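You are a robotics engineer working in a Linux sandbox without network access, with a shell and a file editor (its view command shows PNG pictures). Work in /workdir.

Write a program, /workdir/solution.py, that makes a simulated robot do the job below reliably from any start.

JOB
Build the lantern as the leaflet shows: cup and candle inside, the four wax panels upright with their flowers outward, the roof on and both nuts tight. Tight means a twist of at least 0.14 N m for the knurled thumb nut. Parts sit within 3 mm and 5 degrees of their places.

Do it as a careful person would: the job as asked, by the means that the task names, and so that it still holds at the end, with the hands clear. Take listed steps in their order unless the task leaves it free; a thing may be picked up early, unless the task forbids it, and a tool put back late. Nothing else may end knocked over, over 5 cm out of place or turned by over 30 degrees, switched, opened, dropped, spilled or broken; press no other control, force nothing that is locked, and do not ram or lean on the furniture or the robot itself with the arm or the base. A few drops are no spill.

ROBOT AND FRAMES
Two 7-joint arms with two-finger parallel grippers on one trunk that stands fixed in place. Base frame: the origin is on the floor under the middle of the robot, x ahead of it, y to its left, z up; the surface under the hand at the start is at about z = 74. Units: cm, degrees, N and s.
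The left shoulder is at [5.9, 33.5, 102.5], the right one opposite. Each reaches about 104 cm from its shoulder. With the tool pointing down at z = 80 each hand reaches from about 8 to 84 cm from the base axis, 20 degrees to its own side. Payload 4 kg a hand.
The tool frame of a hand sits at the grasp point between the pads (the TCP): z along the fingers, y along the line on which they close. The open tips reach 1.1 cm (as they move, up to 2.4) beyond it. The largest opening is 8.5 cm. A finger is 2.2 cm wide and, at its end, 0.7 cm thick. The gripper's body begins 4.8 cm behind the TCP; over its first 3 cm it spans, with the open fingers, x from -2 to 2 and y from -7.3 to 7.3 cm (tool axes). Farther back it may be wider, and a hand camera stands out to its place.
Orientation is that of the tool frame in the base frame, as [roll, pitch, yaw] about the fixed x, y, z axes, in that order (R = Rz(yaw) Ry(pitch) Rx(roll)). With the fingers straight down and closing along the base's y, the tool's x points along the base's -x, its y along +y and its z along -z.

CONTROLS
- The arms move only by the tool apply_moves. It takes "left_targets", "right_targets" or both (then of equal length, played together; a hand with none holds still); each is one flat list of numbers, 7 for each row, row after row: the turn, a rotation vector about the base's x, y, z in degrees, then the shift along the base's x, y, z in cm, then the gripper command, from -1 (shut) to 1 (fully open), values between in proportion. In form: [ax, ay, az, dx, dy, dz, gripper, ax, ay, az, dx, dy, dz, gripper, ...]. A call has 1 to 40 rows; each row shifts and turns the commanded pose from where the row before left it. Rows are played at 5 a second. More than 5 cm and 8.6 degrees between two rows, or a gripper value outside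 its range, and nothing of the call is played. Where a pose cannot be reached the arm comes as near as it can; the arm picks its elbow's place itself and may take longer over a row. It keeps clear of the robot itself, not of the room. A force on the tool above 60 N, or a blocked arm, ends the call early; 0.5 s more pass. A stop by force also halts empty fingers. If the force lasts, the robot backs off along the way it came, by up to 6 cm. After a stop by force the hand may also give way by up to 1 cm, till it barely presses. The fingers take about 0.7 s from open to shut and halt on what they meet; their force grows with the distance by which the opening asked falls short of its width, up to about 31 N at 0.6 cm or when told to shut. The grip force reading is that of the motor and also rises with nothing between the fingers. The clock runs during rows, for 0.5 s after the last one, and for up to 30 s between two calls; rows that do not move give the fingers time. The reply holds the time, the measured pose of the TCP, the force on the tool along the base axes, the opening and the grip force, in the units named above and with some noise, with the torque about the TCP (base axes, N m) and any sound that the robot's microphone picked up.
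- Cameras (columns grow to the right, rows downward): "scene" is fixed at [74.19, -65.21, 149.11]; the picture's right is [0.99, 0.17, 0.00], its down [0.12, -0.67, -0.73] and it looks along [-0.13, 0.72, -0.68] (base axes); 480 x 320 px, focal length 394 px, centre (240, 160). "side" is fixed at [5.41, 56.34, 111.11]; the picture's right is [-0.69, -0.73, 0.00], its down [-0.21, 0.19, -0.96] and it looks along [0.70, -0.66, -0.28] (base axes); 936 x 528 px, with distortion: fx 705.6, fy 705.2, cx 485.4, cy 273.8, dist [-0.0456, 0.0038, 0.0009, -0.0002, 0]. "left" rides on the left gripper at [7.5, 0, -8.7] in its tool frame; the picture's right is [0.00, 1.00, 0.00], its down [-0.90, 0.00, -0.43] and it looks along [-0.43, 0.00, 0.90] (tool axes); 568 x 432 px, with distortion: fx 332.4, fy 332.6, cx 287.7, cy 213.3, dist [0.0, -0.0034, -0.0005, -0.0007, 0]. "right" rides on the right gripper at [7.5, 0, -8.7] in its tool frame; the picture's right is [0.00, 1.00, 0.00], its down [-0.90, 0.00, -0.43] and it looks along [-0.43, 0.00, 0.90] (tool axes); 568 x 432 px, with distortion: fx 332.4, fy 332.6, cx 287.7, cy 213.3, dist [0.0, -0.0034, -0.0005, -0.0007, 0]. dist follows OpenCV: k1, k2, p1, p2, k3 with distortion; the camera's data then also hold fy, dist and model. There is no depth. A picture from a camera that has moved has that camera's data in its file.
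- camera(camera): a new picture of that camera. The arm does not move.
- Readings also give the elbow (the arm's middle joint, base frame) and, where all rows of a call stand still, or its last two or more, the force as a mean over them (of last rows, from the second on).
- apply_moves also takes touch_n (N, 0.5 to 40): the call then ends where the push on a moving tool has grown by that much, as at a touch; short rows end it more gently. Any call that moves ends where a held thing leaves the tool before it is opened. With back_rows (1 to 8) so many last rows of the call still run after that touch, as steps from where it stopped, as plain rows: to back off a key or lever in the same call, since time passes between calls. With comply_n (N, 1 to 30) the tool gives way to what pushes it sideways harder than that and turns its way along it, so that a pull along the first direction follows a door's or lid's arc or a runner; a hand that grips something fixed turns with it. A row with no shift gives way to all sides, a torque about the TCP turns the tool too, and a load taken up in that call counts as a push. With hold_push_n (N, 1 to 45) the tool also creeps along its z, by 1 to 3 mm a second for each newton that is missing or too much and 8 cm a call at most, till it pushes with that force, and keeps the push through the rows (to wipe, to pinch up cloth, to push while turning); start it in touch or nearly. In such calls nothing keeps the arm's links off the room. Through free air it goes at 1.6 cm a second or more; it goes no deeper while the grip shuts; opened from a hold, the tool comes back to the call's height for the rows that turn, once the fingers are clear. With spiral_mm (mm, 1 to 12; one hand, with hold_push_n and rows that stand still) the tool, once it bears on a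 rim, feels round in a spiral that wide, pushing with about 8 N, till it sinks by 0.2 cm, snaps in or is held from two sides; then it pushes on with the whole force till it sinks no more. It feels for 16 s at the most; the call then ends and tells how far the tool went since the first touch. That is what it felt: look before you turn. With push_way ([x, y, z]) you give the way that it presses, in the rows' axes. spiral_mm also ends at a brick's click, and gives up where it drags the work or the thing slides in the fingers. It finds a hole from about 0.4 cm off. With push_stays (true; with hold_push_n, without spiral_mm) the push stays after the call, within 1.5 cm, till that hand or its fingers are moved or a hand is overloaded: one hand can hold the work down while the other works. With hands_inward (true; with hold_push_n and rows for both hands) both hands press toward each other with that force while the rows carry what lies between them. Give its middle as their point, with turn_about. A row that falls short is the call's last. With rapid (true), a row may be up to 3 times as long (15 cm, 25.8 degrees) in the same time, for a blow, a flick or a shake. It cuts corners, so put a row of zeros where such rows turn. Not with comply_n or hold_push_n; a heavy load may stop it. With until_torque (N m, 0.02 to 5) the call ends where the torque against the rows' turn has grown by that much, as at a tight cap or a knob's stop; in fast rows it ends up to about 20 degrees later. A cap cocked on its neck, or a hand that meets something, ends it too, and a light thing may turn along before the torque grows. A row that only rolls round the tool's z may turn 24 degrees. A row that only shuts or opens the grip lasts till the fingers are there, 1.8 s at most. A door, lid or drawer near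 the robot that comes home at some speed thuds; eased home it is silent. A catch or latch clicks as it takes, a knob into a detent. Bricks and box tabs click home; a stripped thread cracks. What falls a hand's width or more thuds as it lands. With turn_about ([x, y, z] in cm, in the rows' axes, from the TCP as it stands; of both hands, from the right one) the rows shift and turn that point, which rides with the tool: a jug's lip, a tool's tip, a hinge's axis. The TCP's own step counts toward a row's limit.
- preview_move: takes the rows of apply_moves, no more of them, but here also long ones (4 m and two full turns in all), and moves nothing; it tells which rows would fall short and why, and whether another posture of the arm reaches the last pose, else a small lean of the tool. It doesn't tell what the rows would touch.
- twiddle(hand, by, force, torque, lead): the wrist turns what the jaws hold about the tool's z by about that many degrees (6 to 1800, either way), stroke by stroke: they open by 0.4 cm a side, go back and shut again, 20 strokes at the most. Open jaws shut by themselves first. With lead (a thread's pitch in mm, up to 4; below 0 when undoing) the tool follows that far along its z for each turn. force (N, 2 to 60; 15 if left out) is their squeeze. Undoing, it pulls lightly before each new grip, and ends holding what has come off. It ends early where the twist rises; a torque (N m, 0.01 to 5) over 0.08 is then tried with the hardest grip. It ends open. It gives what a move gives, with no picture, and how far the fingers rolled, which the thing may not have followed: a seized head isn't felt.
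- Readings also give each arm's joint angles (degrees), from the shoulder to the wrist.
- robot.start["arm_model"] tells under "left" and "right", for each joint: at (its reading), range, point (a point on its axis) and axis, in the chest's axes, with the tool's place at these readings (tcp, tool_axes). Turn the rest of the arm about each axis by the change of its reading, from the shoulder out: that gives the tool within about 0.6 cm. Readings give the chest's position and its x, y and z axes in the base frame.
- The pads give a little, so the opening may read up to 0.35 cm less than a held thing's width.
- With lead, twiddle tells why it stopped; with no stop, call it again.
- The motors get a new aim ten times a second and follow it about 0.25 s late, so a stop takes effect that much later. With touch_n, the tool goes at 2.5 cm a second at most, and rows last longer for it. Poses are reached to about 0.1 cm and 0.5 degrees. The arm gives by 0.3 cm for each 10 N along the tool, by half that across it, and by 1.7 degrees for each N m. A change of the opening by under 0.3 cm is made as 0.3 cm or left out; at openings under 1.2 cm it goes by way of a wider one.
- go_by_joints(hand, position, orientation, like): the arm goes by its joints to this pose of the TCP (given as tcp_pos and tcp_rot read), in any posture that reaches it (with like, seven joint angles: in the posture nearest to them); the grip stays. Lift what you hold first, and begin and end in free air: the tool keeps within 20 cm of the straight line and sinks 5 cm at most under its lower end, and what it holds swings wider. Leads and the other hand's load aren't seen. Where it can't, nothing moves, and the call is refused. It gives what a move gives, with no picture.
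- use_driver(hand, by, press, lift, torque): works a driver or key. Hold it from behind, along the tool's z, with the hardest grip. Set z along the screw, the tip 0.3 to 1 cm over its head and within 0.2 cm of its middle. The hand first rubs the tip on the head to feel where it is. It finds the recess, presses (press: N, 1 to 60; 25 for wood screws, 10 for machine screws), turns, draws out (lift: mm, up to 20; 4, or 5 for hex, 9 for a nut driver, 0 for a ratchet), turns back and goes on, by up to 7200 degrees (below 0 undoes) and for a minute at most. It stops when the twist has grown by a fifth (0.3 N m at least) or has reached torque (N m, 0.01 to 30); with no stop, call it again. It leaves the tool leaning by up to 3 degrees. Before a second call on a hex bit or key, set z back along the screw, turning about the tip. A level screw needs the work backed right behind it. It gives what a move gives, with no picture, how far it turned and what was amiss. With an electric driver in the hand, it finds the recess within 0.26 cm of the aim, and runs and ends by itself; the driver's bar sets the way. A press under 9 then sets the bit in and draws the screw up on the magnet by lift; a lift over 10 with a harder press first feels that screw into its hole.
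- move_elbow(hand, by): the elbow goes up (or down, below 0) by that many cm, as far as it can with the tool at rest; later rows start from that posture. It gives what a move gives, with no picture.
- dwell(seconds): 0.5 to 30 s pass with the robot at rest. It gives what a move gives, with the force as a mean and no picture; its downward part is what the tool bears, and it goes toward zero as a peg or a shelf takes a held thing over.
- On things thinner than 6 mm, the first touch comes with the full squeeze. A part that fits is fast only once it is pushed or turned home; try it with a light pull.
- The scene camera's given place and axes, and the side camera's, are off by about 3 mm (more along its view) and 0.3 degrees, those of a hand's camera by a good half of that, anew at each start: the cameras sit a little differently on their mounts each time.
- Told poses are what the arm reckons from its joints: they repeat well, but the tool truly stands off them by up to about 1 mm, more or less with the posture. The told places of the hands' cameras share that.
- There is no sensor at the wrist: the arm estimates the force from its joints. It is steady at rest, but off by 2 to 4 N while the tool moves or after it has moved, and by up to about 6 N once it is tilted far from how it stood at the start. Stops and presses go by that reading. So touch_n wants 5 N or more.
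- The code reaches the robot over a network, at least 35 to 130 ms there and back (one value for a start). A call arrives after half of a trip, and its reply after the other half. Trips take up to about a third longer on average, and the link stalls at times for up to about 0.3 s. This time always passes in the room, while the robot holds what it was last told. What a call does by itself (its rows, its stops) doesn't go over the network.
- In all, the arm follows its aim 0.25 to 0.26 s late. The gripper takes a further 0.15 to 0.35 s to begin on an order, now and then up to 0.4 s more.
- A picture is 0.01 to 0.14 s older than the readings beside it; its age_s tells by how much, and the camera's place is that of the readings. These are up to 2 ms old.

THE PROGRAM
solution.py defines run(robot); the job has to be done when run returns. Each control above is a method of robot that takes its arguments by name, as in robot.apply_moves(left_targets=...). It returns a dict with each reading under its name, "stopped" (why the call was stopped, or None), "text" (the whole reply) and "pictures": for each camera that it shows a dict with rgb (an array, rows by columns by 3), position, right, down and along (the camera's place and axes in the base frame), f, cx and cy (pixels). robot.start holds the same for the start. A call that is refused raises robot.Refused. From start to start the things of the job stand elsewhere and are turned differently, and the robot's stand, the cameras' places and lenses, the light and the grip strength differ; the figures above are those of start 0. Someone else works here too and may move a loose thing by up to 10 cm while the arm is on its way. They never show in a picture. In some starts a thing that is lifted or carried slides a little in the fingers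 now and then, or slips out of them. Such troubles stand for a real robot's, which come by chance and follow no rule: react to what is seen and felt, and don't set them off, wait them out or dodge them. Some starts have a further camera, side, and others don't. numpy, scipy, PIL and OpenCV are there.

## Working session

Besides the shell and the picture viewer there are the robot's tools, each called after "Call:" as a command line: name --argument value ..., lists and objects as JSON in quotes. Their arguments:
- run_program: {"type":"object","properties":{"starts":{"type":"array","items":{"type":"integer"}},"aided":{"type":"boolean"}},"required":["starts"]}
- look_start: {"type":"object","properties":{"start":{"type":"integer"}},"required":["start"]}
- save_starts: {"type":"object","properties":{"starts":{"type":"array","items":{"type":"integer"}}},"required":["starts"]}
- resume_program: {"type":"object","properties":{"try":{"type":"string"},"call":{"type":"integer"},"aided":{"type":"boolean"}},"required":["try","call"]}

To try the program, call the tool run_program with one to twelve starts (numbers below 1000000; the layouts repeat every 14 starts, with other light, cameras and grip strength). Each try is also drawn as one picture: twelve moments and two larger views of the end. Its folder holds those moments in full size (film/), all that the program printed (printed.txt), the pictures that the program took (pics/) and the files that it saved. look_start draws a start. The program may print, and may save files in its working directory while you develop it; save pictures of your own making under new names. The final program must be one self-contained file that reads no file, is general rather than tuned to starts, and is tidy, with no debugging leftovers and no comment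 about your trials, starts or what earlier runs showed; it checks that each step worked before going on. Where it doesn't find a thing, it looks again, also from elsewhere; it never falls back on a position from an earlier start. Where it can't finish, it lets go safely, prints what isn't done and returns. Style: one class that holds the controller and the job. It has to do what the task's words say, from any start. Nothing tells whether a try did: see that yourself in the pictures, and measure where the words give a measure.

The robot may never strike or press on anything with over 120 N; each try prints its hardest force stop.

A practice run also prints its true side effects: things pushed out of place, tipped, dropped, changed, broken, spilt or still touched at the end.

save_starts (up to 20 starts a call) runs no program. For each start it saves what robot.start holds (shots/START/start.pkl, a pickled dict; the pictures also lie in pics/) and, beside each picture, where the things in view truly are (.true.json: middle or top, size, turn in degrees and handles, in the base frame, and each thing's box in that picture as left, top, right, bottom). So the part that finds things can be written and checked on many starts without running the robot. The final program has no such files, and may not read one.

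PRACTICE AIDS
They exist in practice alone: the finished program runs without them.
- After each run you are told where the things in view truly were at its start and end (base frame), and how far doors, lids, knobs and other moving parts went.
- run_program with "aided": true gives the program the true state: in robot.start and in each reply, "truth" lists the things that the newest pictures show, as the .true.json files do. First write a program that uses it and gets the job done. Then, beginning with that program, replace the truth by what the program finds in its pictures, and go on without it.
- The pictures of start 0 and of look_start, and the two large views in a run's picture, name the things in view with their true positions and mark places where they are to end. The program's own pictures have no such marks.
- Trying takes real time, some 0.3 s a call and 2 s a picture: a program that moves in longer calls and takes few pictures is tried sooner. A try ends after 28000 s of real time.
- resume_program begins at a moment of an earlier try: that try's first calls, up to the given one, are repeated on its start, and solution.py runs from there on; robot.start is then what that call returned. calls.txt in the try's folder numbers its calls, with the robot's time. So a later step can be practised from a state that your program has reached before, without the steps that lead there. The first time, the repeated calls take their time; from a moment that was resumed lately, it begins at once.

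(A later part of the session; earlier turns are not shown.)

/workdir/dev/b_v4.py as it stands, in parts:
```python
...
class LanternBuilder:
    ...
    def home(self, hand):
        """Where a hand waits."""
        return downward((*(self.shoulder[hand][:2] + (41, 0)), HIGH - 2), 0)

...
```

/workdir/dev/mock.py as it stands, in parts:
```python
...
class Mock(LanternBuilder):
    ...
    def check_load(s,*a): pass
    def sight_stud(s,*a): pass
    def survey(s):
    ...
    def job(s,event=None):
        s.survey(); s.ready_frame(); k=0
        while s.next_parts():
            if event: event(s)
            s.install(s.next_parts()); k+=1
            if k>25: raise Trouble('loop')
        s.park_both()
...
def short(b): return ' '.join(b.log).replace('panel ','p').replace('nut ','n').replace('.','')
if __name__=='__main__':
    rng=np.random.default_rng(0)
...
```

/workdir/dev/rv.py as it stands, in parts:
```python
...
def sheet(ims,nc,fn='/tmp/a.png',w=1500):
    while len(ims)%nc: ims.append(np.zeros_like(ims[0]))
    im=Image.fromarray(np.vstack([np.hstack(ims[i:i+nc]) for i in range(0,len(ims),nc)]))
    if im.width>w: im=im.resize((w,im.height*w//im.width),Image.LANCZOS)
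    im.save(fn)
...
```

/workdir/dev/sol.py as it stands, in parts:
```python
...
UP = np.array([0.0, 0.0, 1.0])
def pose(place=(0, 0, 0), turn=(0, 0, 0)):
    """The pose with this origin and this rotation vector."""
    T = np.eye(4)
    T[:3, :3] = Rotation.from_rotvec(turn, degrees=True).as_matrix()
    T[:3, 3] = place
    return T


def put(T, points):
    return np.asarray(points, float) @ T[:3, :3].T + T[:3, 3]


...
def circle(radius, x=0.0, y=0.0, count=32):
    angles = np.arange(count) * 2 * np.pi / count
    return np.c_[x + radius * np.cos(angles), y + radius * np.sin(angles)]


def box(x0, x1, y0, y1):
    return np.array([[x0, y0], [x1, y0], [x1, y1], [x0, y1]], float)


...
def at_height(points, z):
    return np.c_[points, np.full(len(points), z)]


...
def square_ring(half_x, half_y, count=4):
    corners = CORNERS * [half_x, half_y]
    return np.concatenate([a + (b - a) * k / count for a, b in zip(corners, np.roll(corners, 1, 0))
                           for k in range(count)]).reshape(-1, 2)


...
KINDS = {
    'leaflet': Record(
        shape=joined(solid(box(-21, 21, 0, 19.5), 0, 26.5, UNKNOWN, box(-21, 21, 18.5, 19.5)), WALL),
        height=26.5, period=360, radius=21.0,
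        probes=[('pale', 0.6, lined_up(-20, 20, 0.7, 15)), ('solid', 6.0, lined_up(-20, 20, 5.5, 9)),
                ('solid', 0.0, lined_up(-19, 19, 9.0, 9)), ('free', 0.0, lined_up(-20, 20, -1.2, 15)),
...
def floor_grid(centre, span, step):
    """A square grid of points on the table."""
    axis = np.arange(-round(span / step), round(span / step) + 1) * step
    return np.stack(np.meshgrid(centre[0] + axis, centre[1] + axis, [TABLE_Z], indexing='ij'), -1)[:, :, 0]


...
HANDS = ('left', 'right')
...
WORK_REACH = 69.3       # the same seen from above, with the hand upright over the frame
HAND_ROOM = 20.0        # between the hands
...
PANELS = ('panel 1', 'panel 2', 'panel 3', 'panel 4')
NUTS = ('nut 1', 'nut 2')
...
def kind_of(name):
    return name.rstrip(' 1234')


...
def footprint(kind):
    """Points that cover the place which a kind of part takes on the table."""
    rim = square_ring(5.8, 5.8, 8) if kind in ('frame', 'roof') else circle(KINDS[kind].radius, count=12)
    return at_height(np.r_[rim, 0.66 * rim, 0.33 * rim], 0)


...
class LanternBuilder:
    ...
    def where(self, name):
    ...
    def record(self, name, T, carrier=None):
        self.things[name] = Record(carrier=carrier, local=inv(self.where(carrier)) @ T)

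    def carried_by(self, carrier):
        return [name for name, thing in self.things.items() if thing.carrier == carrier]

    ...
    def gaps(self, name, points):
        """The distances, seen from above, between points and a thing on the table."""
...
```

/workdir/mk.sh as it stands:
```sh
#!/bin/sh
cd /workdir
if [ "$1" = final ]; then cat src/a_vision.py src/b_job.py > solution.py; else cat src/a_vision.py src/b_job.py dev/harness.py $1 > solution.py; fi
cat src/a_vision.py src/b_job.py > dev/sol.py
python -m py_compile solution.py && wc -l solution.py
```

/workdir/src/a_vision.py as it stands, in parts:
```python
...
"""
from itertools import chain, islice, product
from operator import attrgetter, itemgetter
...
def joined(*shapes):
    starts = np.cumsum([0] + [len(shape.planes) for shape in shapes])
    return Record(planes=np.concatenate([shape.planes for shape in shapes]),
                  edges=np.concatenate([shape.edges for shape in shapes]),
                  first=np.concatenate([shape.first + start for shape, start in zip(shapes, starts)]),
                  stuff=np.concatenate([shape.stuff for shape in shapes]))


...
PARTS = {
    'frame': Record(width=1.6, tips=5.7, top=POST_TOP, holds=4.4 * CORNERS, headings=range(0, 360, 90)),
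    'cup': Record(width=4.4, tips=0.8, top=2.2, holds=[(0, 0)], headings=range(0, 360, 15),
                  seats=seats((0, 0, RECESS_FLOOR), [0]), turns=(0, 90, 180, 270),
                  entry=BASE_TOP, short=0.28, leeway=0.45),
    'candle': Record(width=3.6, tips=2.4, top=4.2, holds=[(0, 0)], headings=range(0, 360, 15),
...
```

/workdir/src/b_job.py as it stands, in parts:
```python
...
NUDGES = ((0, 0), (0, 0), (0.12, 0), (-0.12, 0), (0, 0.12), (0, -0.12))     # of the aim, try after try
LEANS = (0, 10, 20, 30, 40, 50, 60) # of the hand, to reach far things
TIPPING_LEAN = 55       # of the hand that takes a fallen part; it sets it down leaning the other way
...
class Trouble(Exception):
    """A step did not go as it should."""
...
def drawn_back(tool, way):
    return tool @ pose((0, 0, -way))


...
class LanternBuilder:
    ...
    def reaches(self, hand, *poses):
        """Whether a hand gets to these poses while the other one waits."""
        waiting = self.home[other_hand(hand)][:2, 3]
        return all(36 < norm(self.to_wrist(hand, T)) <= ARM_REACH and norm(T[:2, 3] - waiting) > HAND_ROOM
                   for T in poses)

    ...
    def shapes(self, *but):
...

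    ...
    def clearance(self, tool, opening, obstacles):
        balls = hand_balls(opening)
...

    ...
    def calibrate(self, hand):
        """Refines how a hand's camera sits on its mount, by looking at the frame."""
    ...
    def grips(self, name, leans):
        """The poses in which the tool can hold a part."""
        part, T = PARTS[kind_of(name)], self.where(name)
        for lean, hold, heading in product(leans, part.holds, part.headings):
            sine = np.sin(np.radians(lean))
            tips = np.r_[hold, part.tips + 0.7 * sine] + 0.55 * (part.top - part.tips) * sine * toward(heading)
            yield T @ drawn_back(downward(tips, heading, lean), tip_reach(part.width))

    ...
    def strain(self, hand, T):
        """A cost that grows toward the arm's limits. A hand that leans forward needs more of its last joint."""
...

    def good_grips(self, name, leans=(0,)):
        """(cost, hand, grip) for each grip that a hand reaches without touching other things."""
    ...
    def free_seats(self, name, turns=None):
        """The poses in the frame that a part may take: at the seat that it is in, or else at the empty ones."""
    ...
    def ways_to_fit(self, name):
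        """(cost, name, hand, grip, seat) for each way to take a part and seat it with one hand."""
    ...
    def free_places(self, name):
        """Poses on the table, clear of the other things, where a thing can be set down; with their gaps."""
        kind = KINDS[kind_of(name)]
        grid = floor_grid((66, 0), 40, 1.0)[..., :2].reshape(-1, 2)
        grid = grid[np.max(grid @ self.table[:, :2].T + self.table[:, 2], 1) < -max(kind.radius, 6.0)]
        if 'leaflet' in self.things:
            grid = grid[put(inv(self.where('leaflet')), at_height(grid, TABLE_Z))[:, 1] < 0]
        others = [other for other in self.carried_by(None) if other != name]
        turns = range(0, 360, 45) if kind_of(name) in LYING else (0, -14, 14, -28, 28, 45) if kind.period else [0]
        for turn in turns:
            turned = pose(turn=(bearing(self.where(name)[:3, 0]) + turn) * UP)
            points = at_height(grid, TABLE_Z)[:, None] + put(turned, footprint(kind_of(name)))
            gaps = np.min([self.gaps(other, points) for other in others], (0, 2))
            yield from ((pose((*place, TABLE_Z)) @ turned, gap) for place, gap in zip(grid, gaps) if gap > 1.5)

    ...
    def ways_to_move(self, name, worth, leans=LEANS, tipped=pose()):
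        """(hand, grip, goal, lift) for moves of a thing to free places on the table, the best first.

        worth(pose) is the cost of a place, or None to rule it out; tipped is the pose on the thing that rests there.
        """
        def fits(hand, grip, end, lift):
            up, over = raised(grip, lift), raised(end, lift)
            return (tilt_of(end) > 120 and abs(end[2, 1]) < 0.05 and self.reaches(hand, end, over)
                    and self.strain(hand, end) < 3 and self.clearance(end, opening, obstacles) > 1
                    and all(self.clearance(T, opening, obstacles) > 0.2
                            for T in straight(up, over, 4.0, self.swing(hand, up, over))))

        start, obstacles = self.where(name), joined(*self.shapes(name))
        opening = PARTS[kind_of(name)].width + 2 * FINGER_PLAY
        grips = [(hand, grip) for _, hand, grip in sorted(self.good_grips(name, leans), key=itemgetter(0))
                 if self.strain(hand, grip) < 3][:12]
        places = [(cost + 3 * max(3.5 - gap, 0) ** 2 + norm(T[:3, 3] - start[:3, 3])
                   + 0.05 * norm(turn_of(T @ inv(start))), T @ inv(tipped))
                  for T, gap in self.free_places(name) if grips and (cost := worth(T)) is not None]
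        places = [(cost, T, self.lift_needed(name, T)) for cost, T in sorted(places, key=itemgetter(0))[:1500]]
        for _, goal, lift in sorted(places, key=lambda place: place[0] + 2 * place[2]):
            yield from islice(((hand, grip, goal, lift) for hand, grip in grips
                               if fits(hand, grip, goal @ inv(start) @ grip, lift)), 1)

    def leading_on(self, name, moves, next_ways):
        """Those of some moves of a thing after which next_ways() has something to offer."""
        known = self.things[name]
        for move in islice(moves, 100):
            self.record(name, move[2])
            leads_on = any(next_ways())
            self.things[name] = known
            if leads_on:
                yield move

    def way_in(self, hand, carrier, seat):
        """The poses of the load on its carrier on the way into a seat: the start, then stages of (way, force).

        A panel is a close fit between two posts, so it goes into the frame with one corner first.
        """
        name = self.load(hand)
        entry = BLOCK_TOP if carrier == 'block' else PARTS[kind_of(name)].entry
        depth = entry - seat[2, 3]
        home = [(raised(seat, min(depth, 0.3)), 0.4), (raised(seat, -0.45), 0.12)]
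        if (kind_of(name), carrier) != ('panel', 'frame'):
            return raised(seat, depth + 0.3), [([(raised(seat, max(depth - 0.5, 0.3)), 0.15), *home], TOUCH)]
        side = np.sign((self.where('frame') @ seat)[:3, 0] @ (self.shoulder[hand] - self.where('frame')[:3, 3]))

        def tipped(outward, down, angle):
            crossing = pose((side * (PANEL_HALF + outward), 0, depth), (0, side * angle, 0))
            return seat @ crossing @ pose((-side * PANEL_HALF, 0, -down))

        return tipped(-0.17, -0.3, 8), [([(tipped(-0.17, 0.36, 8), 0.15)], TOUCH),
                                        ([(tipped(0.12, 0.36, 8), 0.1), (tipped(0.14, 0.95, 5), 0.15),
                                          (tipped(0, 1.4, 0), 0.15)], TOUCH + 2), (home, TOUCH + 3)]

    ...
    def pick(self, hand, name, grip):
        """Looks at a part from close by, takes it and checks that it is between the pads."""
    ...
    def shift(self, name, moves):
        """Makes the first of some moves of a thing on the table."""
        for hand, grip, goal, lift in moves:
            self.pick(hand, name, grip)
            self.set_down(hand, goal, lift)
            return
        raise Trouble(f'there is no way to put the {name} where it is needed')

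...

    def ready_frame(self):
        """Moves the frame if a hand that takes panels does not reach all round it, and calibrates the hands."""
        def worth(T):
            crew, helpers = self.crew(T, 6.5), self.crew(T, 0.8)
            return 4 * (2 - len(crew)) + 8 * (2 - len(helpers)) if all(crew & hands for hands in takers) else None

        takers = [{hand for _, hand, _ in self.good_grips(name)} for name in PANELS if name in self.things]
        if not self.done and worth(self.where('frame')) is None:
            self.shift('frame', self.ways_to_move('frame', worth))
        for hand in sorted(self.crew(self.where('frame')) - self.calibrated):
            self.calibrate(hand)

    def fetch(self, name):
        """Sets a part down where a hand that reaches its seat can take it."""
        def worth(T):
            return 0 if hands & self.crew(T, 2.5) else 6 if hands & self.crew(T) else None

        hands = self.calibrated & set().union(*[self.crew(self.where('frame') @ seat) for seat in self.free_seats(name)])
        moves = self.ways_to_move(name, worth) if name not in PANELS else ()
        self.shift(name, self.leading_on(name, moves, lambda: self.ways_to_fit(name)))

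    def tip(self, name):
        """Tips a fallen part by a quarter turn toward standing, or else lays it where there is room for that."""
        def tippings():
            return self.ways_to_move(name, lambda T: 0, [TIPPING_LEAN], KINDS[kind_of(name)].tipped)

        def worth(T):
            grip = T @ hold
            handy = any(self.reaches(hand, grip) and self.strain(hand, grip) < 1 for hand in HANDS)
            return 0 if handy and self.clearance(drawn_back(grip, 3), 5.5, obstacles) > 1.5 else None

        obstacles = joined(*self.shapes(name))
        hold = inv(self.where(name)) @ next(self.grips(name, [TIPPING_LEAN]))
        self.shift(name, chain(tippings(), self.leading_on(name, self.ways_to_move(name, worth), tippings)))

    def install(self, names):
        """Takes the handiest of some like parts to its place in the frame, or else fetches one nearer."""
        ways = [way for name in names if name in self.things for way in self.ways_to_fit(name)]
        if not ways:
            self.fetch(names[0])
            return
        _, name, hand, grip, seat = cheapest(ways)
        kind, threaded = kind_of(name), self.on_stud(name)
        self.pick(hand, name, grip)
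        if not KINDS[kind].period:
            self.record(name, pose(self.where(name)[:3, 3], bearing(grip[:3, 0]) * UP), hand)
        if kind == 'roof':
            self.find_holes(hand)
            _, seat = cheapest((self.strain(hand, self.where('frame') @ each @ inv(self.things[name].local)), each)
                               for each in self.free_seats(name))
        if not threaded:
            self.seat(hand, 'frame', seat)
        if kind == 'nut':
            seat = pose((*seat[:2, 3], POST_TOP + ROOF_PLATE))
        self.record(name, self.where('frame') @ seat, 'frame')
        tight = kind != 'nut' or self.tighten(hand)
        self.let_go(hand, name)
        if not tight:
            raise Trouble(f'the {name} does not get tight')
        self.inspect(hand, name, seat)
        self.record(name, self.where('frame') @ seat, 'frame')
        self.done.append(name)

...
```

```bash
cd /workdir; sed -i 's/    def sight_stud(s,\*a): pass/    def sight_stud(s,*a): pass\n    def sight_carrier(s,*a): pass/' dev/mock.py
cat > dev/mock4.py <<'E'
"""random new layouts"""
from mock import *
def outline_of(b,name):
    return put(b.where(name),footprint(kind_of(name)) if name!='block' else at_height(square_ring(4.8,9.2,8),0))
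def scatter(b,rng,gap=2.0):
    names=['block','frame','roof','cup','candle',*NUTS]; old={n:b.where(n) for n in names}; pan={n:b.things.pop(n) for n in PANELS}
    for n in names: del b.things[n]
    for n in names:
        for _ in range(2000):
            if n=='block': T=pose((*rng.uniform((43,3),(59,24)),74),rng.uniform(-75,-25)*UP)
            elif n=='frame': T=pose((*rng.uniform((50,-25),(76,18)),74),rng.uniform(-180,180)*UP)
            elif n=='roof': T=pose((*rng.uniform((62,-30),(92,2)),74),rng.uniform(-180,180)*UP)
            else: T=pose((*rng.uniform((33,-36),(94,30)),74))
            if norm(T[:2,3])>93: continue
            b.record(n,T); pts=outline_of(b,n)
            if np.max(pts[:,:2]@b.table[:,:2].T+b.table[:,2])<-2 and put(inv(b.where('leaflet')),pts)[:,1].max()<-1 and all(b.gaps(o,pts).min()>gap for o in b.carried_by(None) if o!=n): break
            del b.things[n]
        else: b.things.update(pan); return False
    b.things.update(pan); return True
def make(seed):
    rng=np.random.default_rng(seed)
    while True:
        b=Mock(seed%14,rng)
        if scatter(b,rng): return b
if __name__=='__main__':
    if len(sys.argv)==1:
        for n in range(14):
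            b=Mock(n,np.random.default_rng(0)); N=b.carried_by(None)
            g=sorted((round(b.gaps(o,outline_of(b,m)).min(),1),m,o) for m in N if m!='leaflet' for o in N if o!=m)
            print(n,g[0],g[2], [round(-np.max(outline_of(b,m)[:,:2]@b.table[:,:2].T+b.table[:,2]),1) for m in N if m!='leaflet'])
        sys.exit()
    bad=0; A,N=int(sys.argv[1]),int(sys.argv[2])
    for k in range(A,A+N):
        b=make(k); lay=' '.join(f'{n[:3]}{b.where(n)[:2,3].round()}' for n in b.carried_by(None)).replace('.','').replace(' ]',']')
        try: b.job(); r='ok'
        except Trouble as e: r=str(e)
        if r!='ok' or b.warn: bad+=1; print(k,r,lay,short(b) if r!='ok' else '',b.warn,flush=True)
    print('bad',bad,'of',N)
E
cd dev; python mock4.py; (timeout 500 python mock4.py 0 60 > /tmp/m4a.txt &  timeout 500 python mock4.py 60 60 > /tmp/m4b.txt; wait); cat /tmp/m4a.txt /tmp/m4b.txt | cut -c1-420
```

```text
0 (np.float64(3.5), 'candle', 'cup') (np.float64(3.5), 'nut 2', 'roof') [np.float64(14.0), np.float64(5.8), np.float64(8.1), np.float64(5.8), np.float64(12.6), np.float64(21.1), np.float64(6.2)]
1 (np.float64(3.4), 'cup', 'candle') (np.float64(3.5), 'candle', 'cup') [np.float64(19.1), np.float64(13.4), np.float64(20.5), np.float64(1.5), np.float64(13.7), np.float64(7.7), np.float64(3.6)]
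2 (np.float64(2.1), 'frame', 'roof') (np.float64(2.4), 'frame', 'block') [np.float64(13.9), np.float64(17.2), np.float64(5.3), np.float64(19.2), np.float64(10.0), np.float64(28.2), np.float64(4.6)]
3 (np.float64(3.2), 'frame', 'block') (np.float64(4.6), 'frame', 'candle') [np.float64(15.1), np.float64(4.4), np.float64(24.4), np.float64(4.7), np.float64(5.0), np.float64(6.6), np.float64(6.4)]
4 (np.float64(4.2), 'frame', 'nut 2') (np.float64(4.9), 'frame', 'cup') [np.float64(20.8), np.float64(13.9), np.float64(21.1), np.float64(2.4), np.float64(9.3), np.float64(16.0), np.float64(5.6)]
5 (np.float64(3.4), 'candle', 'cup') (np.float64(4.1), 'frame', 'block') [np.float64(14.2), np.float64(18.2), np.float64(16.4), np.float64(1.9), np.float64(8.7), np.float64(1.4), np.float64(1.0)]
6 (np.float64(1.7), 'frame', 'block') (np.float64(3.2), 'nut 1', 'candle') [np.float64(17.4), np.float64(0.2), np.float64(9.9), np.float64(9.4), np.float64(5.0), np.float64(8.7), np.float64(8.1)]
7 (np.float64(2.9), 'nut 1', 'roof') (np.float64(4.7), 'frame', 'block') [np.float64(11.8), np.float64(4.0), np.float64(12.1), np.float64(8.3), np.float64(10.9), np.float64(14.5), np.float64(4.8)]
8 (np.float64(2.7), 'frame', 'nut 2') (np.float64(4.7), 'frame', 'roof') [np.float64(14.8), np.float64(6.8), np.float64(7.9), np.float64(8.1), np.float64(19.3), np.float64(21.0), np.float64(3.2)]
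9 (np.float64(2.2), 'frame', 'roof') (np.float64(3.0), 'cup', 'nut 2') [np.float64(5.7), np.float64(21.4), np.float64(22.5), np.float64(11.5), np.float64(27.5), np.float64(21.3), np.float64(0.4)]
10 (np.float64(3.1), 'frame', 'cup') (np.float64(4.2), 'roof', 'leaflet') [np.float64(17.8), np.float64(11.9), np.float64(5.0), np.float64(5.4), np.float64(4.4), np.float64(18.9), np.float64(5.7)]
11 (np.float64(3.9), 'frame', 'leaflet') (np.float64(4.4), 'nut 2', 'frame') [np.float64(15.0), np.float64(13.1), np.float64(8.8), np.float64(0.3), np.float64(14.1), np.float64(21.8), np.float64(2.3)]
12 (np.float64(3.4), 'candle', 'nut 1') (np.float64(4.6), 'roof', 'leaflet') [np.float64(18.2), np.float64(1.6), np.float64(6.8), np.float64(3.6), np.float64(4.2), np.float64(13.5), np.float64(7.2)]
13 (np.float64(4.2), 'frame', 'candle') (np.float64(4.3), 'roof', 'cup') [np.float64(2.8), np.float64(19.2), np.float64(19.7), np.float64(3.8), np.float64(19.7), np.float64(2.7), np.float64(6.9)]
15 ok lea[83  7] blo[49  4] fra[72 -1] roo[ 64 -22] cup[54 -5] can[58 23] nut[38  5] nut[80 -8]  {'load-leaflet@panel 2': 0.3}
28 there is no way to put the roof where it is needed lea[75 23] blo[55  4] fra[ 75 -10] roo[89 -2] cup[70 14] can[ 75 -22] nut[38  8] nut[79  4] frame:r ->[ 65 -13]l2 cup:l ->[55 15]l2 cup:r s0 candle:r s0 p1:r s0 p3:r s0 p2:r s0 p4:r s0 {}
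54 there is no way to put the frame where it is needed lea[74 24] blo[50 17] fra[ 69 -19] roo[82 -4] cup[60  6] can[ 79 -24] nut[79 12] nut[51 -2]  {}
bad 3 of 60
68 there is no way to put the frame where it is needed lea[74 24] blo[54 16] fra[65  3] roo[ 68 -14] cup[62 29] can[49 -5] nut[76  4] nut[61 -5]  {}
96 there is no way to put the frame where it is needed lea[74 24] blo[52 13] fra[ 74 -15] roo[69  0] cup[45  0] can[65 25] nut[55 27] nut[48 -8]  {}
102 there is no way to put the panel 4 where it is needed lea[85 18] blo[56  9] fra[ 76 -15] roo[63 -3] cup[74  5] can[87 -1] nut[73 20] nut[37 10] frame:r ->[63 26]l9 cup:l ->[67  7]l2 cup:l s0 candle:r ->[71 11]l2 candle:l s0 p1:l s0 p3:l s0 p2:l s0 {}
109 there is no way to put the frame where it is needed lea[70 20] blo[55 10] fra[ 64 -20] roo[70 -1] cup[ 82 -15] can[44 -3] nut[ 64 -31] nut[ 70 -13]  {}
110 there is no way to put the frame where it is needed lea[74 24] blo[54 14] fra[ 73 -22] roo[83 -8] cup[53 -8] can[54  1] nut[51 24] nut[64 27]  {}
112 ok lea[75 23] blo[56  3] fra[76 -3] roo[ 69 -17] cup[60 17] can[58 -6] nut[ 80 -18] nut[ 85 -13]  {'hands@nut 1': 15.7, 'hands@nut 2': 15.7}
119 there is no way to put the nut 2 where it is needed lea[87 23] blo[56  6] fra[ 73 -16] roo[89  0] cup[70  3] can[39 15] nut[82 -9] nut[55 26] frame:r ->[50 19]l9 cup:l s0 candle:l s0 p1:l s0 p2:l s0 p3:l s0 p4:l s1 roof:l ->[71 18]l2 roof:l s0 n1:r ->[64 -1]l2 n1:l s0 {}
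bad 7 of 60
```

```bash
cd /workdir/dev; cat > plan_draw.py <<'E'
from mock4 import *
def draw(b,title='',S=5):
    im=np.full((100*S,80*S,3),255,np.uint8)
    P=lambda p:np.c_[(np.array(p)[:,0]-25)*S,(50-np.array(p)[:,1])*S].astype(np.int32)
    g=floor_grid((66,0),46,.5)[...,:2].reshape(-1,2); g=g[np.max(g@b.table[:,:2].T+b.table[:,2],1)<0]
    cv2.fillPoly(im,[cv2.convexHull(P(g))],(200,225,245))
    for h,c in zip(HANDS,((255,0,0),(0,150,0))):
        for r in (WORK_REACH,WORK_REACH-6.5,41.5): cv2.polylines(im,[P(circle(r,*b.shoulder[h][:2],90))],True,c,1)
        cv2.polylines(im,[P(circle(HAND_ROOM,*b.home[h][:2,3],40))],True,c,1)
    for n in b.things:
        if b.things[n].carrier not in (None,'block'): continue
        k=kind_of(n); T=b.where(n)
        o={'leaflet':box(-21,21,0,19.5),'block':box(-4.8,4.8,-9.2,9.2),'frame':box(-5.7,5.7,-5.7,5.7),'roof':box(-5.8,5.8,-5.8,5.8),'panel':box(-4,4,-.25,.25)}.get(k)
        o=circle(KINDS[k].radius) if o is None else o
        cv2.fillPoly(im,[P(put(T,at_height(o,0)))],{'leaflet':(170,170,170),'block':(150,100,50),'frame':(0,0,0),'roof':(90,90,140),'panel':(255,255,200),'candle':(255,0,80),'cup':(230,180,0)}.get(k,(200,120,0)))
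    cv2.putText(im,title,(4,20),0,.5,(0,0,0),1); return im
if __name__=='__main__':
    ims=[]
    for k in map(int,sys.argv[1:]):
        b=make(k)
        try: b.job(); r='ok'
        except Trouble as e: r=str(e)[26:34]
        ims.append(draw(b,f'{k} {r}'))
    sheet(ims,4,w=1600)
E
python plan_draw.py 28 54 68 96 102 109 110 119
```

```text
(no output)
```

View /tmp/a.png

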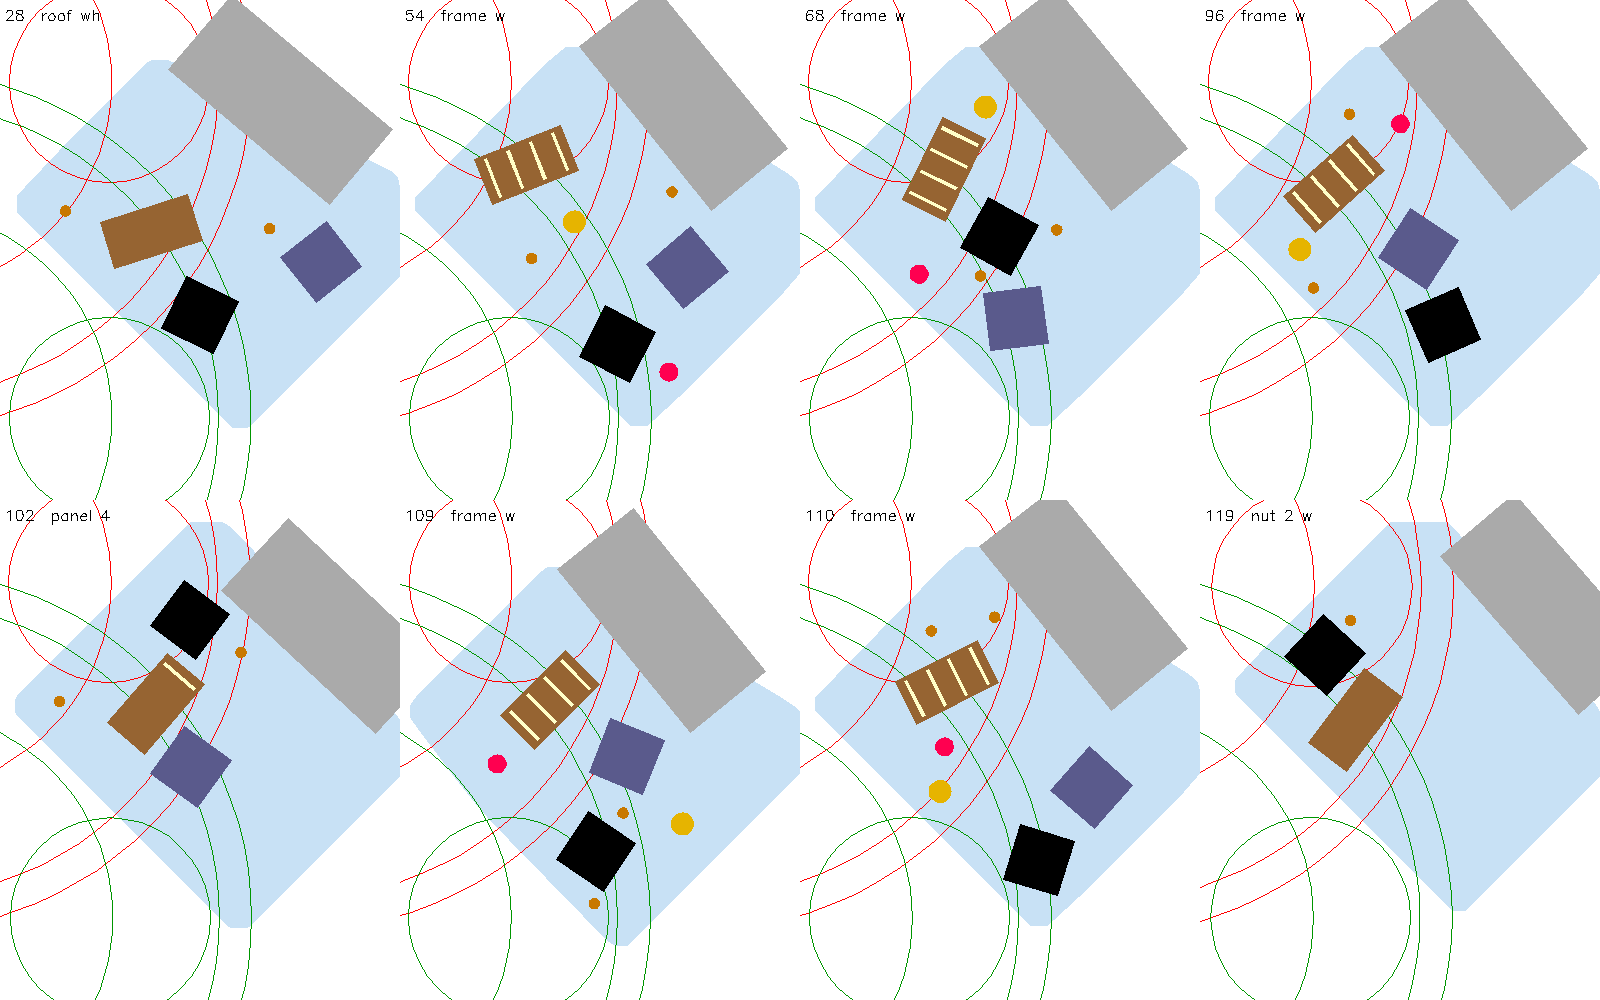

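```bash
cd /workdir; cp src/a_vision.py dev/a_v6.py; cp src/b_job.py dev/b_v6.py
python - <<'E'
import re
p='/workdir/src/b_job.py'; s=open(p).read()
def rep(a,b,n=1):
    global s
    assert s.count(a)==n,(a,s.count(a)); s=s.replace(a,b)
rep('''        """(hand, grip, goal, lift) for moves of a thing to free places on the table, the best first.''',
    '''        """(name, hand, grip, goal, lift) for moves of a thing to free places on the table, the best first.''')
rep('''yield from islice(((hand, grip, goal, lift) for hand, grip in grips''','''yield from islice(((name, hand, grip, goal, lift) for hand, grip in grips''')
a=s.index('    def leading_on('); b=s.index('    def way_in(')
s=s[:a]+'''    def supposing(self, places, answer):
        """What answer() would be if things stood in other places on the table, or (None) were gone."""
        known = self.things
        self.things = {name: thing for name, thing in known.items() if name not in places}
        for name, T in places.items():
            if T is not None:
                self.record(name, T)
        result = answer()
        self.things = known
        return result

    def leading_to(self, wanted, moves, gone=()):
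        """Those of some moves after which wanted() would hold, with some other things gone."""
        return ((name, hand, grip, goal, lift) for name, hand, grip, goal, lift in islice(moves, 100)
                if self.supposing({name: goal, **dict.fromkeys(gone)}, wanted))

    def detours(self, name, moves):
        """Moves that open a way for moves() of a thing: those of a part that is in its way, then its own."""
        def scattered(T):
            return None if any(np.round(T[:2, 3]) % 3) else 0

        def opened():
            return any(moves())

        others = [other for other in self.carried_by(None) if kind_of(other) in PARTS and other not in (name, 'frame')]
        for group in chain(combinations(others, 1), combinations(others, 2)):
            if self.supposing(dict.fromkeys(group), opened):
                yield from self.leading_to(opened, self.ways_to_move(group[0], scattered), group[1:])
        yield from self.leading_to(opened, self.ways_to_move(name, lambda T: scattered(T) if self.crew(T) else None))

'''+s[b:]
rep('''        """Makes the first of some moves of a thing on the table."""
        for hand, grip, goal, lift in moves:
            self.pick(hand, name, grip)
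''','''        """Makes the first of moves() of a thing on the table, or else a move that opens a way for one."""
        for part, hand, grip, goal, lift in chain(moves(), self.detours(name, moves)):
            self.pick(hand, part, grip)
''')
a=s.index('    def ready_frame('); b=s.index('    def install(')
s=s[:a]+'''    def ready_frame(self):
        """Moves the frame until a hand that takes each panel reaches all round it, and calibrates the hands."""
        def takers():
            return [{hand for _, hand, _ in self.good_grips(name)} for name in PANELS if name in self.things]

        def serves():
            return all(self.crew(self.where('frame'), 6.5) & hands for hands in takers())

        def worth(T):
            crew, helpers = self.crew(T, 6.5), self.crew(T, 0.8)
            return 4 * (2 - len(crew)) + 8 * (2 - len(helpers)) if all(crew & hands for hands in needed) else None

        needed = self.supposing({'frame': None}, takers)
        while not self.done and not serves():
            self.shift('frame', lambda: self.leading_to(serves, self.ways_to_move('frame', worth)))
        for hand in sorted(self.crew(self.where('frame')) - self.calibrated):
            self.calibrate(hand)

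    def fetch(self, name):
        """Sets a part down where a hand that reaches its seat can take it."""
        def worth(T):
            return 0 if hands & self.crew(T, 2.5) else 6 if hands & self.crew(T) else None

        if name in PANELS:
            raise Trouble(f'there is no way to fit the {name}')
        crews = [self.crew(self.where('frame') @ seat) for seat in self.free_seats(name)]
        hands = self.calibrated & set().union(*crews)
        self.shift(name, lambda: self.leading_to(lambda: any(self.ways_to_fit(name)), self.ways_to_move(name, worth)))

    def tip(self, name):
        """Tips a fallen part by a quarter turn toward standing, or else lays it where there is room for that."""
        def tippings():
            return self.ways_to_move(name, lambda T: 0, [TIPPING_LEAN], KINDS[kind_of(name)].tipped)

        def worth(T):
            grip = T @ hold
            handy = any(self.reaches(hand, grip) and self.strain(hand, grip) < 1 for hand in HANDS)
            return 0 if handy and self.clearance(drawn_back(grip, 3), 5.5, obstacles) > 1.5 else None

        def moves():
            return chain(tippings(), self.leading_to(lambda: any(tippings()), self.ways_to_move(name, worth)))

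        obstacles = joined(*self.shapes(name))
        hold = inv(self.where(name)) @ next(self.grips(name, [TIPPING_LEAN]))
        self.shift(name, moves)

'''+s[b:]
open(p,'w').write(s)
p='/workdir/src/a_vision.py'; s=open(p).read()
rep('from itertools import chain, islice, product','from itertools import chain, combinations, islice, product')
open(p,'w').write(s)
E
./mk.sh; cd dev; cat > mock5.py <<'E'
from mock4 import *
for k in map(int,sys.argv[1:]):
    b=make(k); t=time.process_time()
    try: b.job(); r='ok'
    except Trouble as e: r=str(e)
    print(k,r,round(time.process_time()-t,1),short(b),b.warn,flush=True)
E
(timeout 550 python mock5.py 28 54 68 96 >/tmp/a.txt & timeout 550 python mock5.py 102 109 110 119 > /tmp/b.txt; wait); cat /tmp/a.txt /tmp/b.txt
```

```text
1557 solution.py
28 ok 4.3 frame:r ->[ 65 -13]l2 cup:l ->[55 15]l2 cup:r s0 candle:r s0 p1:r s0 p3:r s0 p2:r s0 p4:r s0 n1:l ->[48 12]l2 roof:r ->[38  9]l4 roof:r s0 n1:r s0 n2:l ->[58 -5]l2 n2:r s0 {}
54 ok 5.9 cup:l ->[66  9]l2 frame:r ->[59  2]l3 cup:l s0 candle:r ->[ 72 -24]l2 candle:r s0 p1:l s0 p4:l s0 p2:l s0 p3:l s1 roof:r ->[ 69 -12]l2 roof:r s1 n1:l ->[70 16]l2 n1:l s0 n2:r ->[50 -3]l2 n2:l s0 {}
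68 ok 2.9 candle:r ->[54 -6]l2 frame:l ->[46  1]l9 cup:l s0 candle:l s0 p3:l s0 p4:l s0 p1:l s0 p2:l s0 roof:r s0 n2:r s0 n1:l ->[67  7]l2 n1:l s0 {}
96 ok 3.1 roof:r ->[69  0]l2 frame:r ->[56 -4]l6 cup:r s0 candle:l s0 p1:l s0 p2:l s0 p3:l s2 p4:l s3 roof:r ->[67  8]l2 roof:l s0 n1:l s0 n2:r ->[44  1]l2 n2:r s0 {}
102 ok 1.3 frame:r ->[65 24]l9 cup:l ->[67  7]l2 cup:l s0 candle:r ->[ 55 -11]l6 candle:l s0 p1:l s0 p3:l s0 p2:l s0 p4:l s0 roof:l s0 n2:l s0 n1:l s0 {}
109 ok 3.0 candle:l ->[42  0]l2 frame:r ->[49 -7]l2 cup:r ->[ 71 -20]l2 cup:r s0 candle:l s0 p1:l s0 p3:l s0 p2:l s0 p4:l s1 roof:r ->[65 -3]l2 roof:r s0 n1:r s0 n2:r s0 {}
110 ok 3.4 candle:l ->[48  0]l2 frame:r ->[60  2]l2 cup:l s0 candle:r s0 p1:l s0 p2:l s0 p3:l s2 p4:l s0 roof:r ->[ 69 -12]l2 roof:r s1 n2:l s0 n1:l s2 {}
119 there is no way to put the nut 2 where it is needed 2.1 frame:r ->[50 19]l9 cup:l s0 candle:l s0 p1:l s0 p2:l s0 p3:l s0 p4:l s1 roof:l ->[71 18]l2 roof:l s0 n1:r ->[64 -1]l2 n1:l s0 {}
```

```bash
cd /workdir; python - <<'E'
p='/workdir/src/b_job.py'; s=open(p).read()
def rep(a,b,n=1):
    global s
    assert s.count(a)==n,(a,s.count(a)); s=s.replace(a,b)
rep('''        self.things = {name: thing for name, thing in known.items() if name not in places}
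        for name, T in places.items():
            if T is not None:
                self.record(name, T)
''','''        gone = [name for name, T in places.items() if T is None]
        self.things = {name: Record(carrier=None, local=places[name]) if name in places else thing
                       for name, thing in known.items() if name not in gone and thing.carrier not in gone}
''')
rep('''for place, gap in zip(grid, gaps) if gap > 1.5)''','''for place, gap in zip(grid, gaps) if gap > least)''')
rep('''        others = [other for other in self.carried_by(None) if other != name]
        turns''','''        others = [other for other in self.carried_by(None) if other != name]
        least = 2.5 if name == 'frame' else 1.5
        turns''')
open(p,'w').write(s)
E
./mk.sh; cd dev; (timeout 570 python mock4.py 0 150 > /tmp/m4a.txt &  timeout 570 python mock4.py 150 150 > /tmp/m4b.txt; wait); cat /tmp/m4a.txt /tmp/m4b.txt | cut -c1-420
```

```text
1557 solution.py
62 there is no way to put the frame where it is needed lea[72 13] blo[55  9] fra[74 -3] roo[ 66 -16] cup[67  5] can[ 70 -30] nut[53 25] nut[ 88 -15]  {}
91 there is no way to put the frame where it is needed lea[87 23] blo[56  9] fra[ 74 -13] roo[87 -2] cup[81 10] can[65 30] nut[69 17] nut[ 72 -24]  {}
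102 there is no way to put the frame where it is needed lea[85 18] blo[56  9] fra[ 76 -15] roo[63 -3] cup[74  5] can[87 -1] nut[73 20] nut[37 10]  {}
109 there is no way to put the frame where it is needed lea[70 20] blo[55 10] fra[ 64 -20] roo[70 -1] cup[ 82 -15] can[44 -3] nut[ 64 -31] nut[ 70 -13]  {}
112 ok lea[75 23] blo[56  3] fra[76 -3] roo[ 69 -17] cup[60 17] can[58 -6] nut[ 80 -18] nut[ 85 -13]  {'hands@nut 1': 15.7, 'hands@nut 2': 15.7}
146 there is no way to put the frame where it is needed lea[72 13] blo[50 10] fra[ 71 -10] roo[ 65 -23] cup[ 58 -12] can[ 78 -18] nut[70  6] nut[90 -9]  {}
bad 6 of 150
155 there is no way to put the frame where it is needed lea[83  7] blo[55  7] fra[ 59 -11] roo[ 74 -23] cup[68 13] can[ 86 -18] nut[ 70 -35] nut[ 82 -14]  {}
164 ok lea[79 22] blo[58 14] fra[ 75 -10] roo[62 -1] cup[71  8] can[51 24] nut[ 71 -21] nut[66 28]  {'hands@nut 2': 16.4}
192 there is no way to put the frame where it is needed lea[79 22] blo[53  9] fra[ 72 -14] roo[89 -4] cup[55 -3] can[72 -1] nut[69 19] nut[68  8]  {}
195 there is no way to put the frame where it is needed lea[75 18] blo[56  9] fra[71 -2] roo[ 77 -18] cup[80  4] can[48 17] nut[ 56 -17] nut[59 29]  {}
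223 there is no way to put the frame where it is needed lea[75 18] blo[54 10] fra[ 63 -21] roo[ 80 -16] cup[75 -3] can[39 15] nut[67 -7] nut[ 91 -12]  {}
248 there is no way to put the roof where it is needed lea[79 22] blo[50 10] fra[ 73 -11] roo[82  1] cup[71 25] can[65 19] nut[ 72 -24] nut[58  1] frame:r ->[63 -8]l2 cup:l ->[63  5]l7 cup:r s0 candle:l ->[63  5]l2 candle:r s0 p1:r s0 p2:r s1 p3:r s0 p4:r s1 {}
254 there is no way to put the frame where it is needed lea[84 10] blo[55  7] fra[ 68 -22] roo[65 -6] cup[ 90 -12] can[47 23] nut[ 80 -16] nut[37 13]  {}
290 there is no way to put the frame where it is needed lea[79 22] blo[57 16] fra[69  1] roo[89 -6] cup[82  5] can[ 71 -15] nut[47  8] nut[ 86 -18]  {}
bad 8 of 150
```

```bash
cd /workdir; python - <<'E'
p='/workdir/src/b_job.py'; s=open(p).read()
def rep(a,b,n=1):
    global s
    assert s.count(a)==n,(a,s.count(a)); s=s.replace(a,b)
rep('''for place, gap in zip(grid, gaps) if gap > least)''','''for place, gap in zip(grid, gaps) if gap > 1.5)''')
rep('''        least = 2.5 if name == 'frame' else 1.5
''','')
open(p,'w').write(s)
E
./mk.sh; cd dev; (timeout 570 python mock4.py 0 200 > /tmp/m4a.txt &  timeout 570 python mock4.py 200 200 > /tmp/m4b.txt; wait); cat /tmp/m4a.txt /tmp/m4b.txt | sed 's/lea.*nut\[[^]]*\]//' | cut -c1-300;  python plan_draw.py $(cat /tmp/m4a.txt /tmp/m4b.txt | grep "no way" | cut -d' ' -f1 | head -12)
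```

```text
1556 solution.py
15 ok   {'load-leaflet@panel 2': 0.3}
112 ok   {'hands@nut 1': 15.7, 'hands@nut 2': 15.7}
119 there is no way to put the nut 2 where it is needed  frame:r ->[50 19]l9 cup:l s0 candle:l s0 p1:l s0 p2:l s0 p3:l s0 p4:l s1 roof:l ->[71 18]l2 roof:l s0 n1:r ->[64 -1]l2 n1:l s0 {}
125 ok   {'load-leaflet@panel 2': 0.2}
140 ok   {'load-leaflet@panel 1': -0.1}
141 there is no way to put the nut 2 where it is needed  frame:r ->[46 -5]l6 cup:l s0 candle:r ->[ 72 -26]l2 candle:r s0 p2:l s0 p1:l s0 p3:l s0 p4:l s2 roof:l s0 n1:l ->[40  6]l2 n1:l s0 {}
bad 6 of 200
204 ok   {'load-leaflet@panel 2': 0.4}
206 ok   {'load-leaflet@panel 2': 0.2}
209 ok   {'load-leaflet@panel 3': 0.3}
217 ok   {'load-leaflet@panel 2': 0.5}
221 ok   {'load-leaflet@panel 2': 0.2}
238 ok   {'hit nut 1@nut 2': -0.3}
248 there is no way to put the roof where it is needed  frame:r ->[63 -8]l2 cup:l ->[63  5]l7 cup:r s0 candle:l ->[63  5]l2 candle:r s0 p1:r s0 p2:r s1 p3:r s0 p4:r s1 {}
286 ok   {'hit frame@cup': -0.4}
294 there is no way to put the nut 2 where it is needed  roof:r ->[69 -3]l2 n2:l ->[60  0]l2 frame:r ->[53 -5]l6 cup:r s0 candle:r ->[ 70 -15]l2 candle:r s0 p1:l s0 p2:l s0 p4:l s0 p3:l s0 roof:r s0 n1:l ->[69 12]l2 n1:l s0 {}
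379 ok   {'load-leaflet@panel 3': -0.3}
392 there is no way to put the nut 1 where it is needed  frame:l ->[45 16]l9 cup:l s0 candle:l s0 p2:l s0 p1:l s0 p3:l s0 p4:l s2 roof:r ->[ 59 -10]l2 roof:l s0 {}
bad 11 of 200
```

View /tmp/a.png

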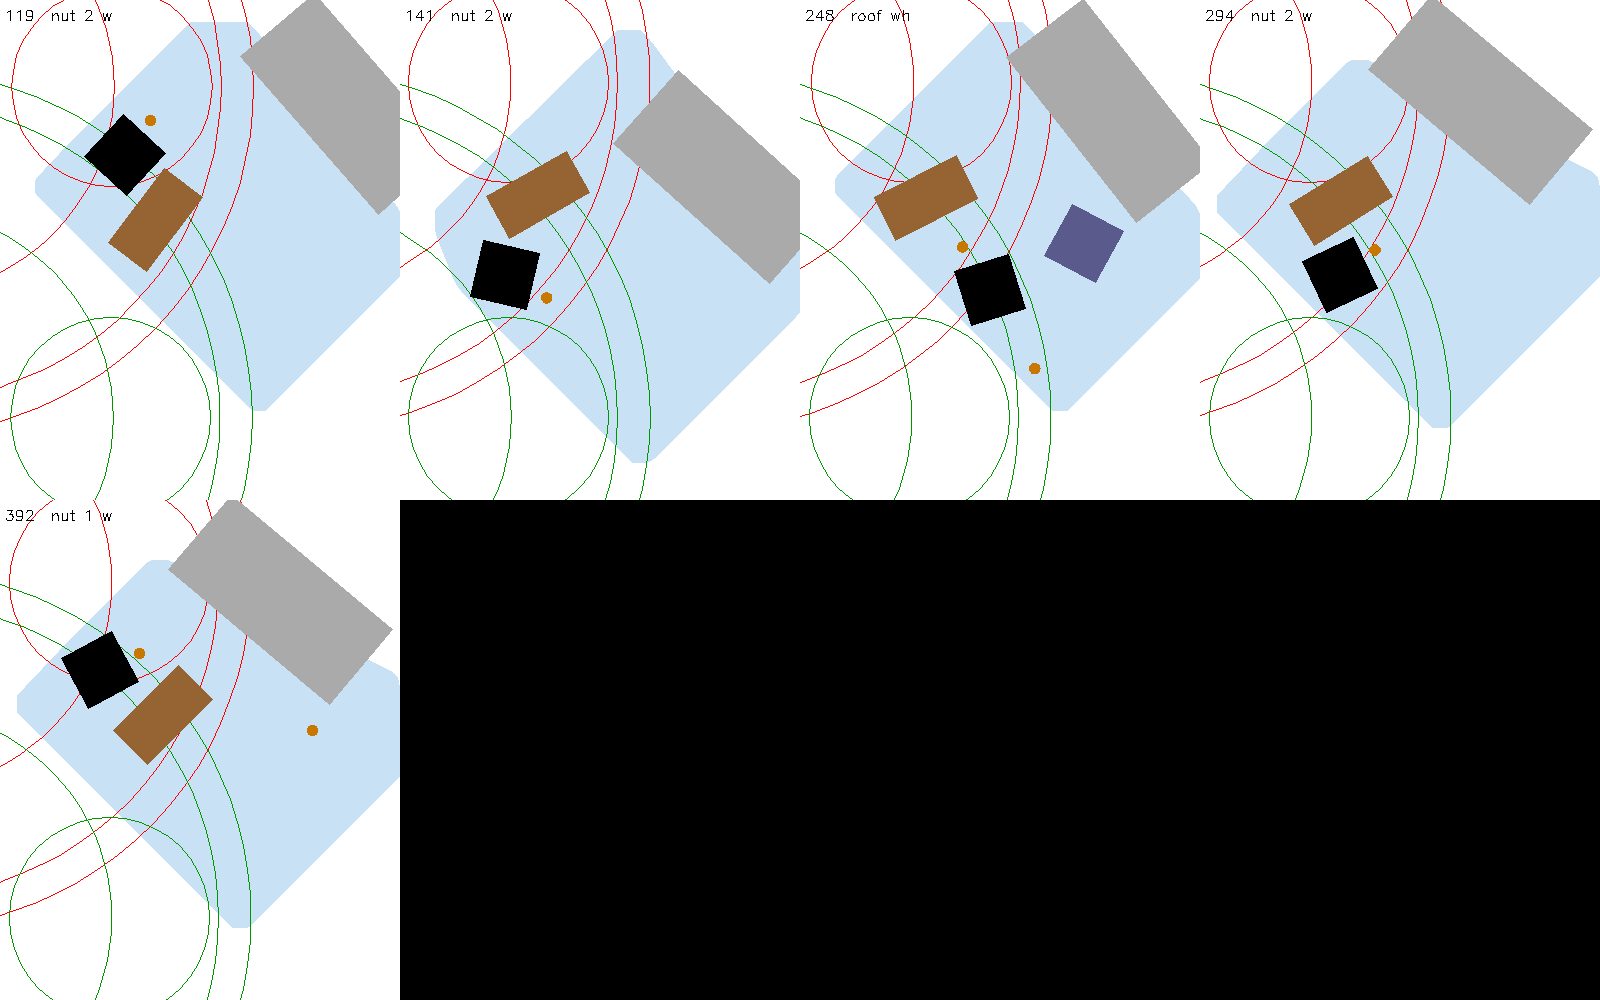

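```bash
cd /workdir; python - <<'E'
p='/workdir/src/b_job.py'; s=open(p).read()
def rep(a,b,n=1):
    global s
    assert s.count(a)==n,(a,s.count(a)); s=s.replace(a,b)
rep('''LEANS = (0, 10, 20, 30, 40, 50, 60) # of the hand, to reach far things''','''LEANS = range(-20, 70, 10)      # of the hand, to reach things that are far off or close to others''')
rep('''part.tips + 0.7 * sine]''','''part.tips + 0.7 * abs(sine)]''')
open(p,'w').write(s)
E
./mk.sh; cd dev; python mock5.py 119 141 294 392 248
```

```text
1556 solution.py
119 ok 2.5 frame:r ->[50 19]l9 cup:l s0 candle:l s0 p1:l s0 p2:l s0 p3:l s0 p4:l s1 roof:l ->[71 18]l2 roof:l s0 n1:r ->[64 -1]l2 n1:l s0 n2:l ->[56 27]l2 n2:l s0 {}
141 ok 1.8 frame:r ->[46 -5]l6 cup:l s0 candle:r ->[ 72 -26]l2 candle:r s0 p2:l s0 p1:l s0 p3:l s0 p4:l s2 roof:l s0 n1:r ->[40  6]l2 n1:l s0 n2:r ->[ 55 -10]l2 n2:r s0 {}
294 ok 8.4 roof:r ->[69 -3]l2 n2:l ->[60  0]l2 frame:r ->[53 -5]l6 cup:r s0 candle:r ->[ 70 -15]l2 candle:r s0 p1:l s0 p2:l s0 p4:l s0 p3:l s0 roof:r s0 n1:l ->[69 12]l2 n1:l s0 n2:l ->[62  0]l2 n2:r s0 {}
392 ok 1.4 frame:l ->[45 16]l9 cup:l s0 candle:l s0 p2:l s0 p1:l s0 p3:l s0 p4:l s2 roof:r ->[ 59 -10]l2 roof:l s0 n1:l ->[54 20]l2 n1:l s0 n2:l ->[70 15]l2 n2:l s0 {}
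248 there is no way to put the roof where it is needed 15.1 frame:r ->[63 -8]l2 cup:l ->[63  5]l7 cup:r s0 candle:l ->[63  5]l2 candle:r s0 p1:r s0 p2:r s1 p3:r s0 p4:r s1 {}
```

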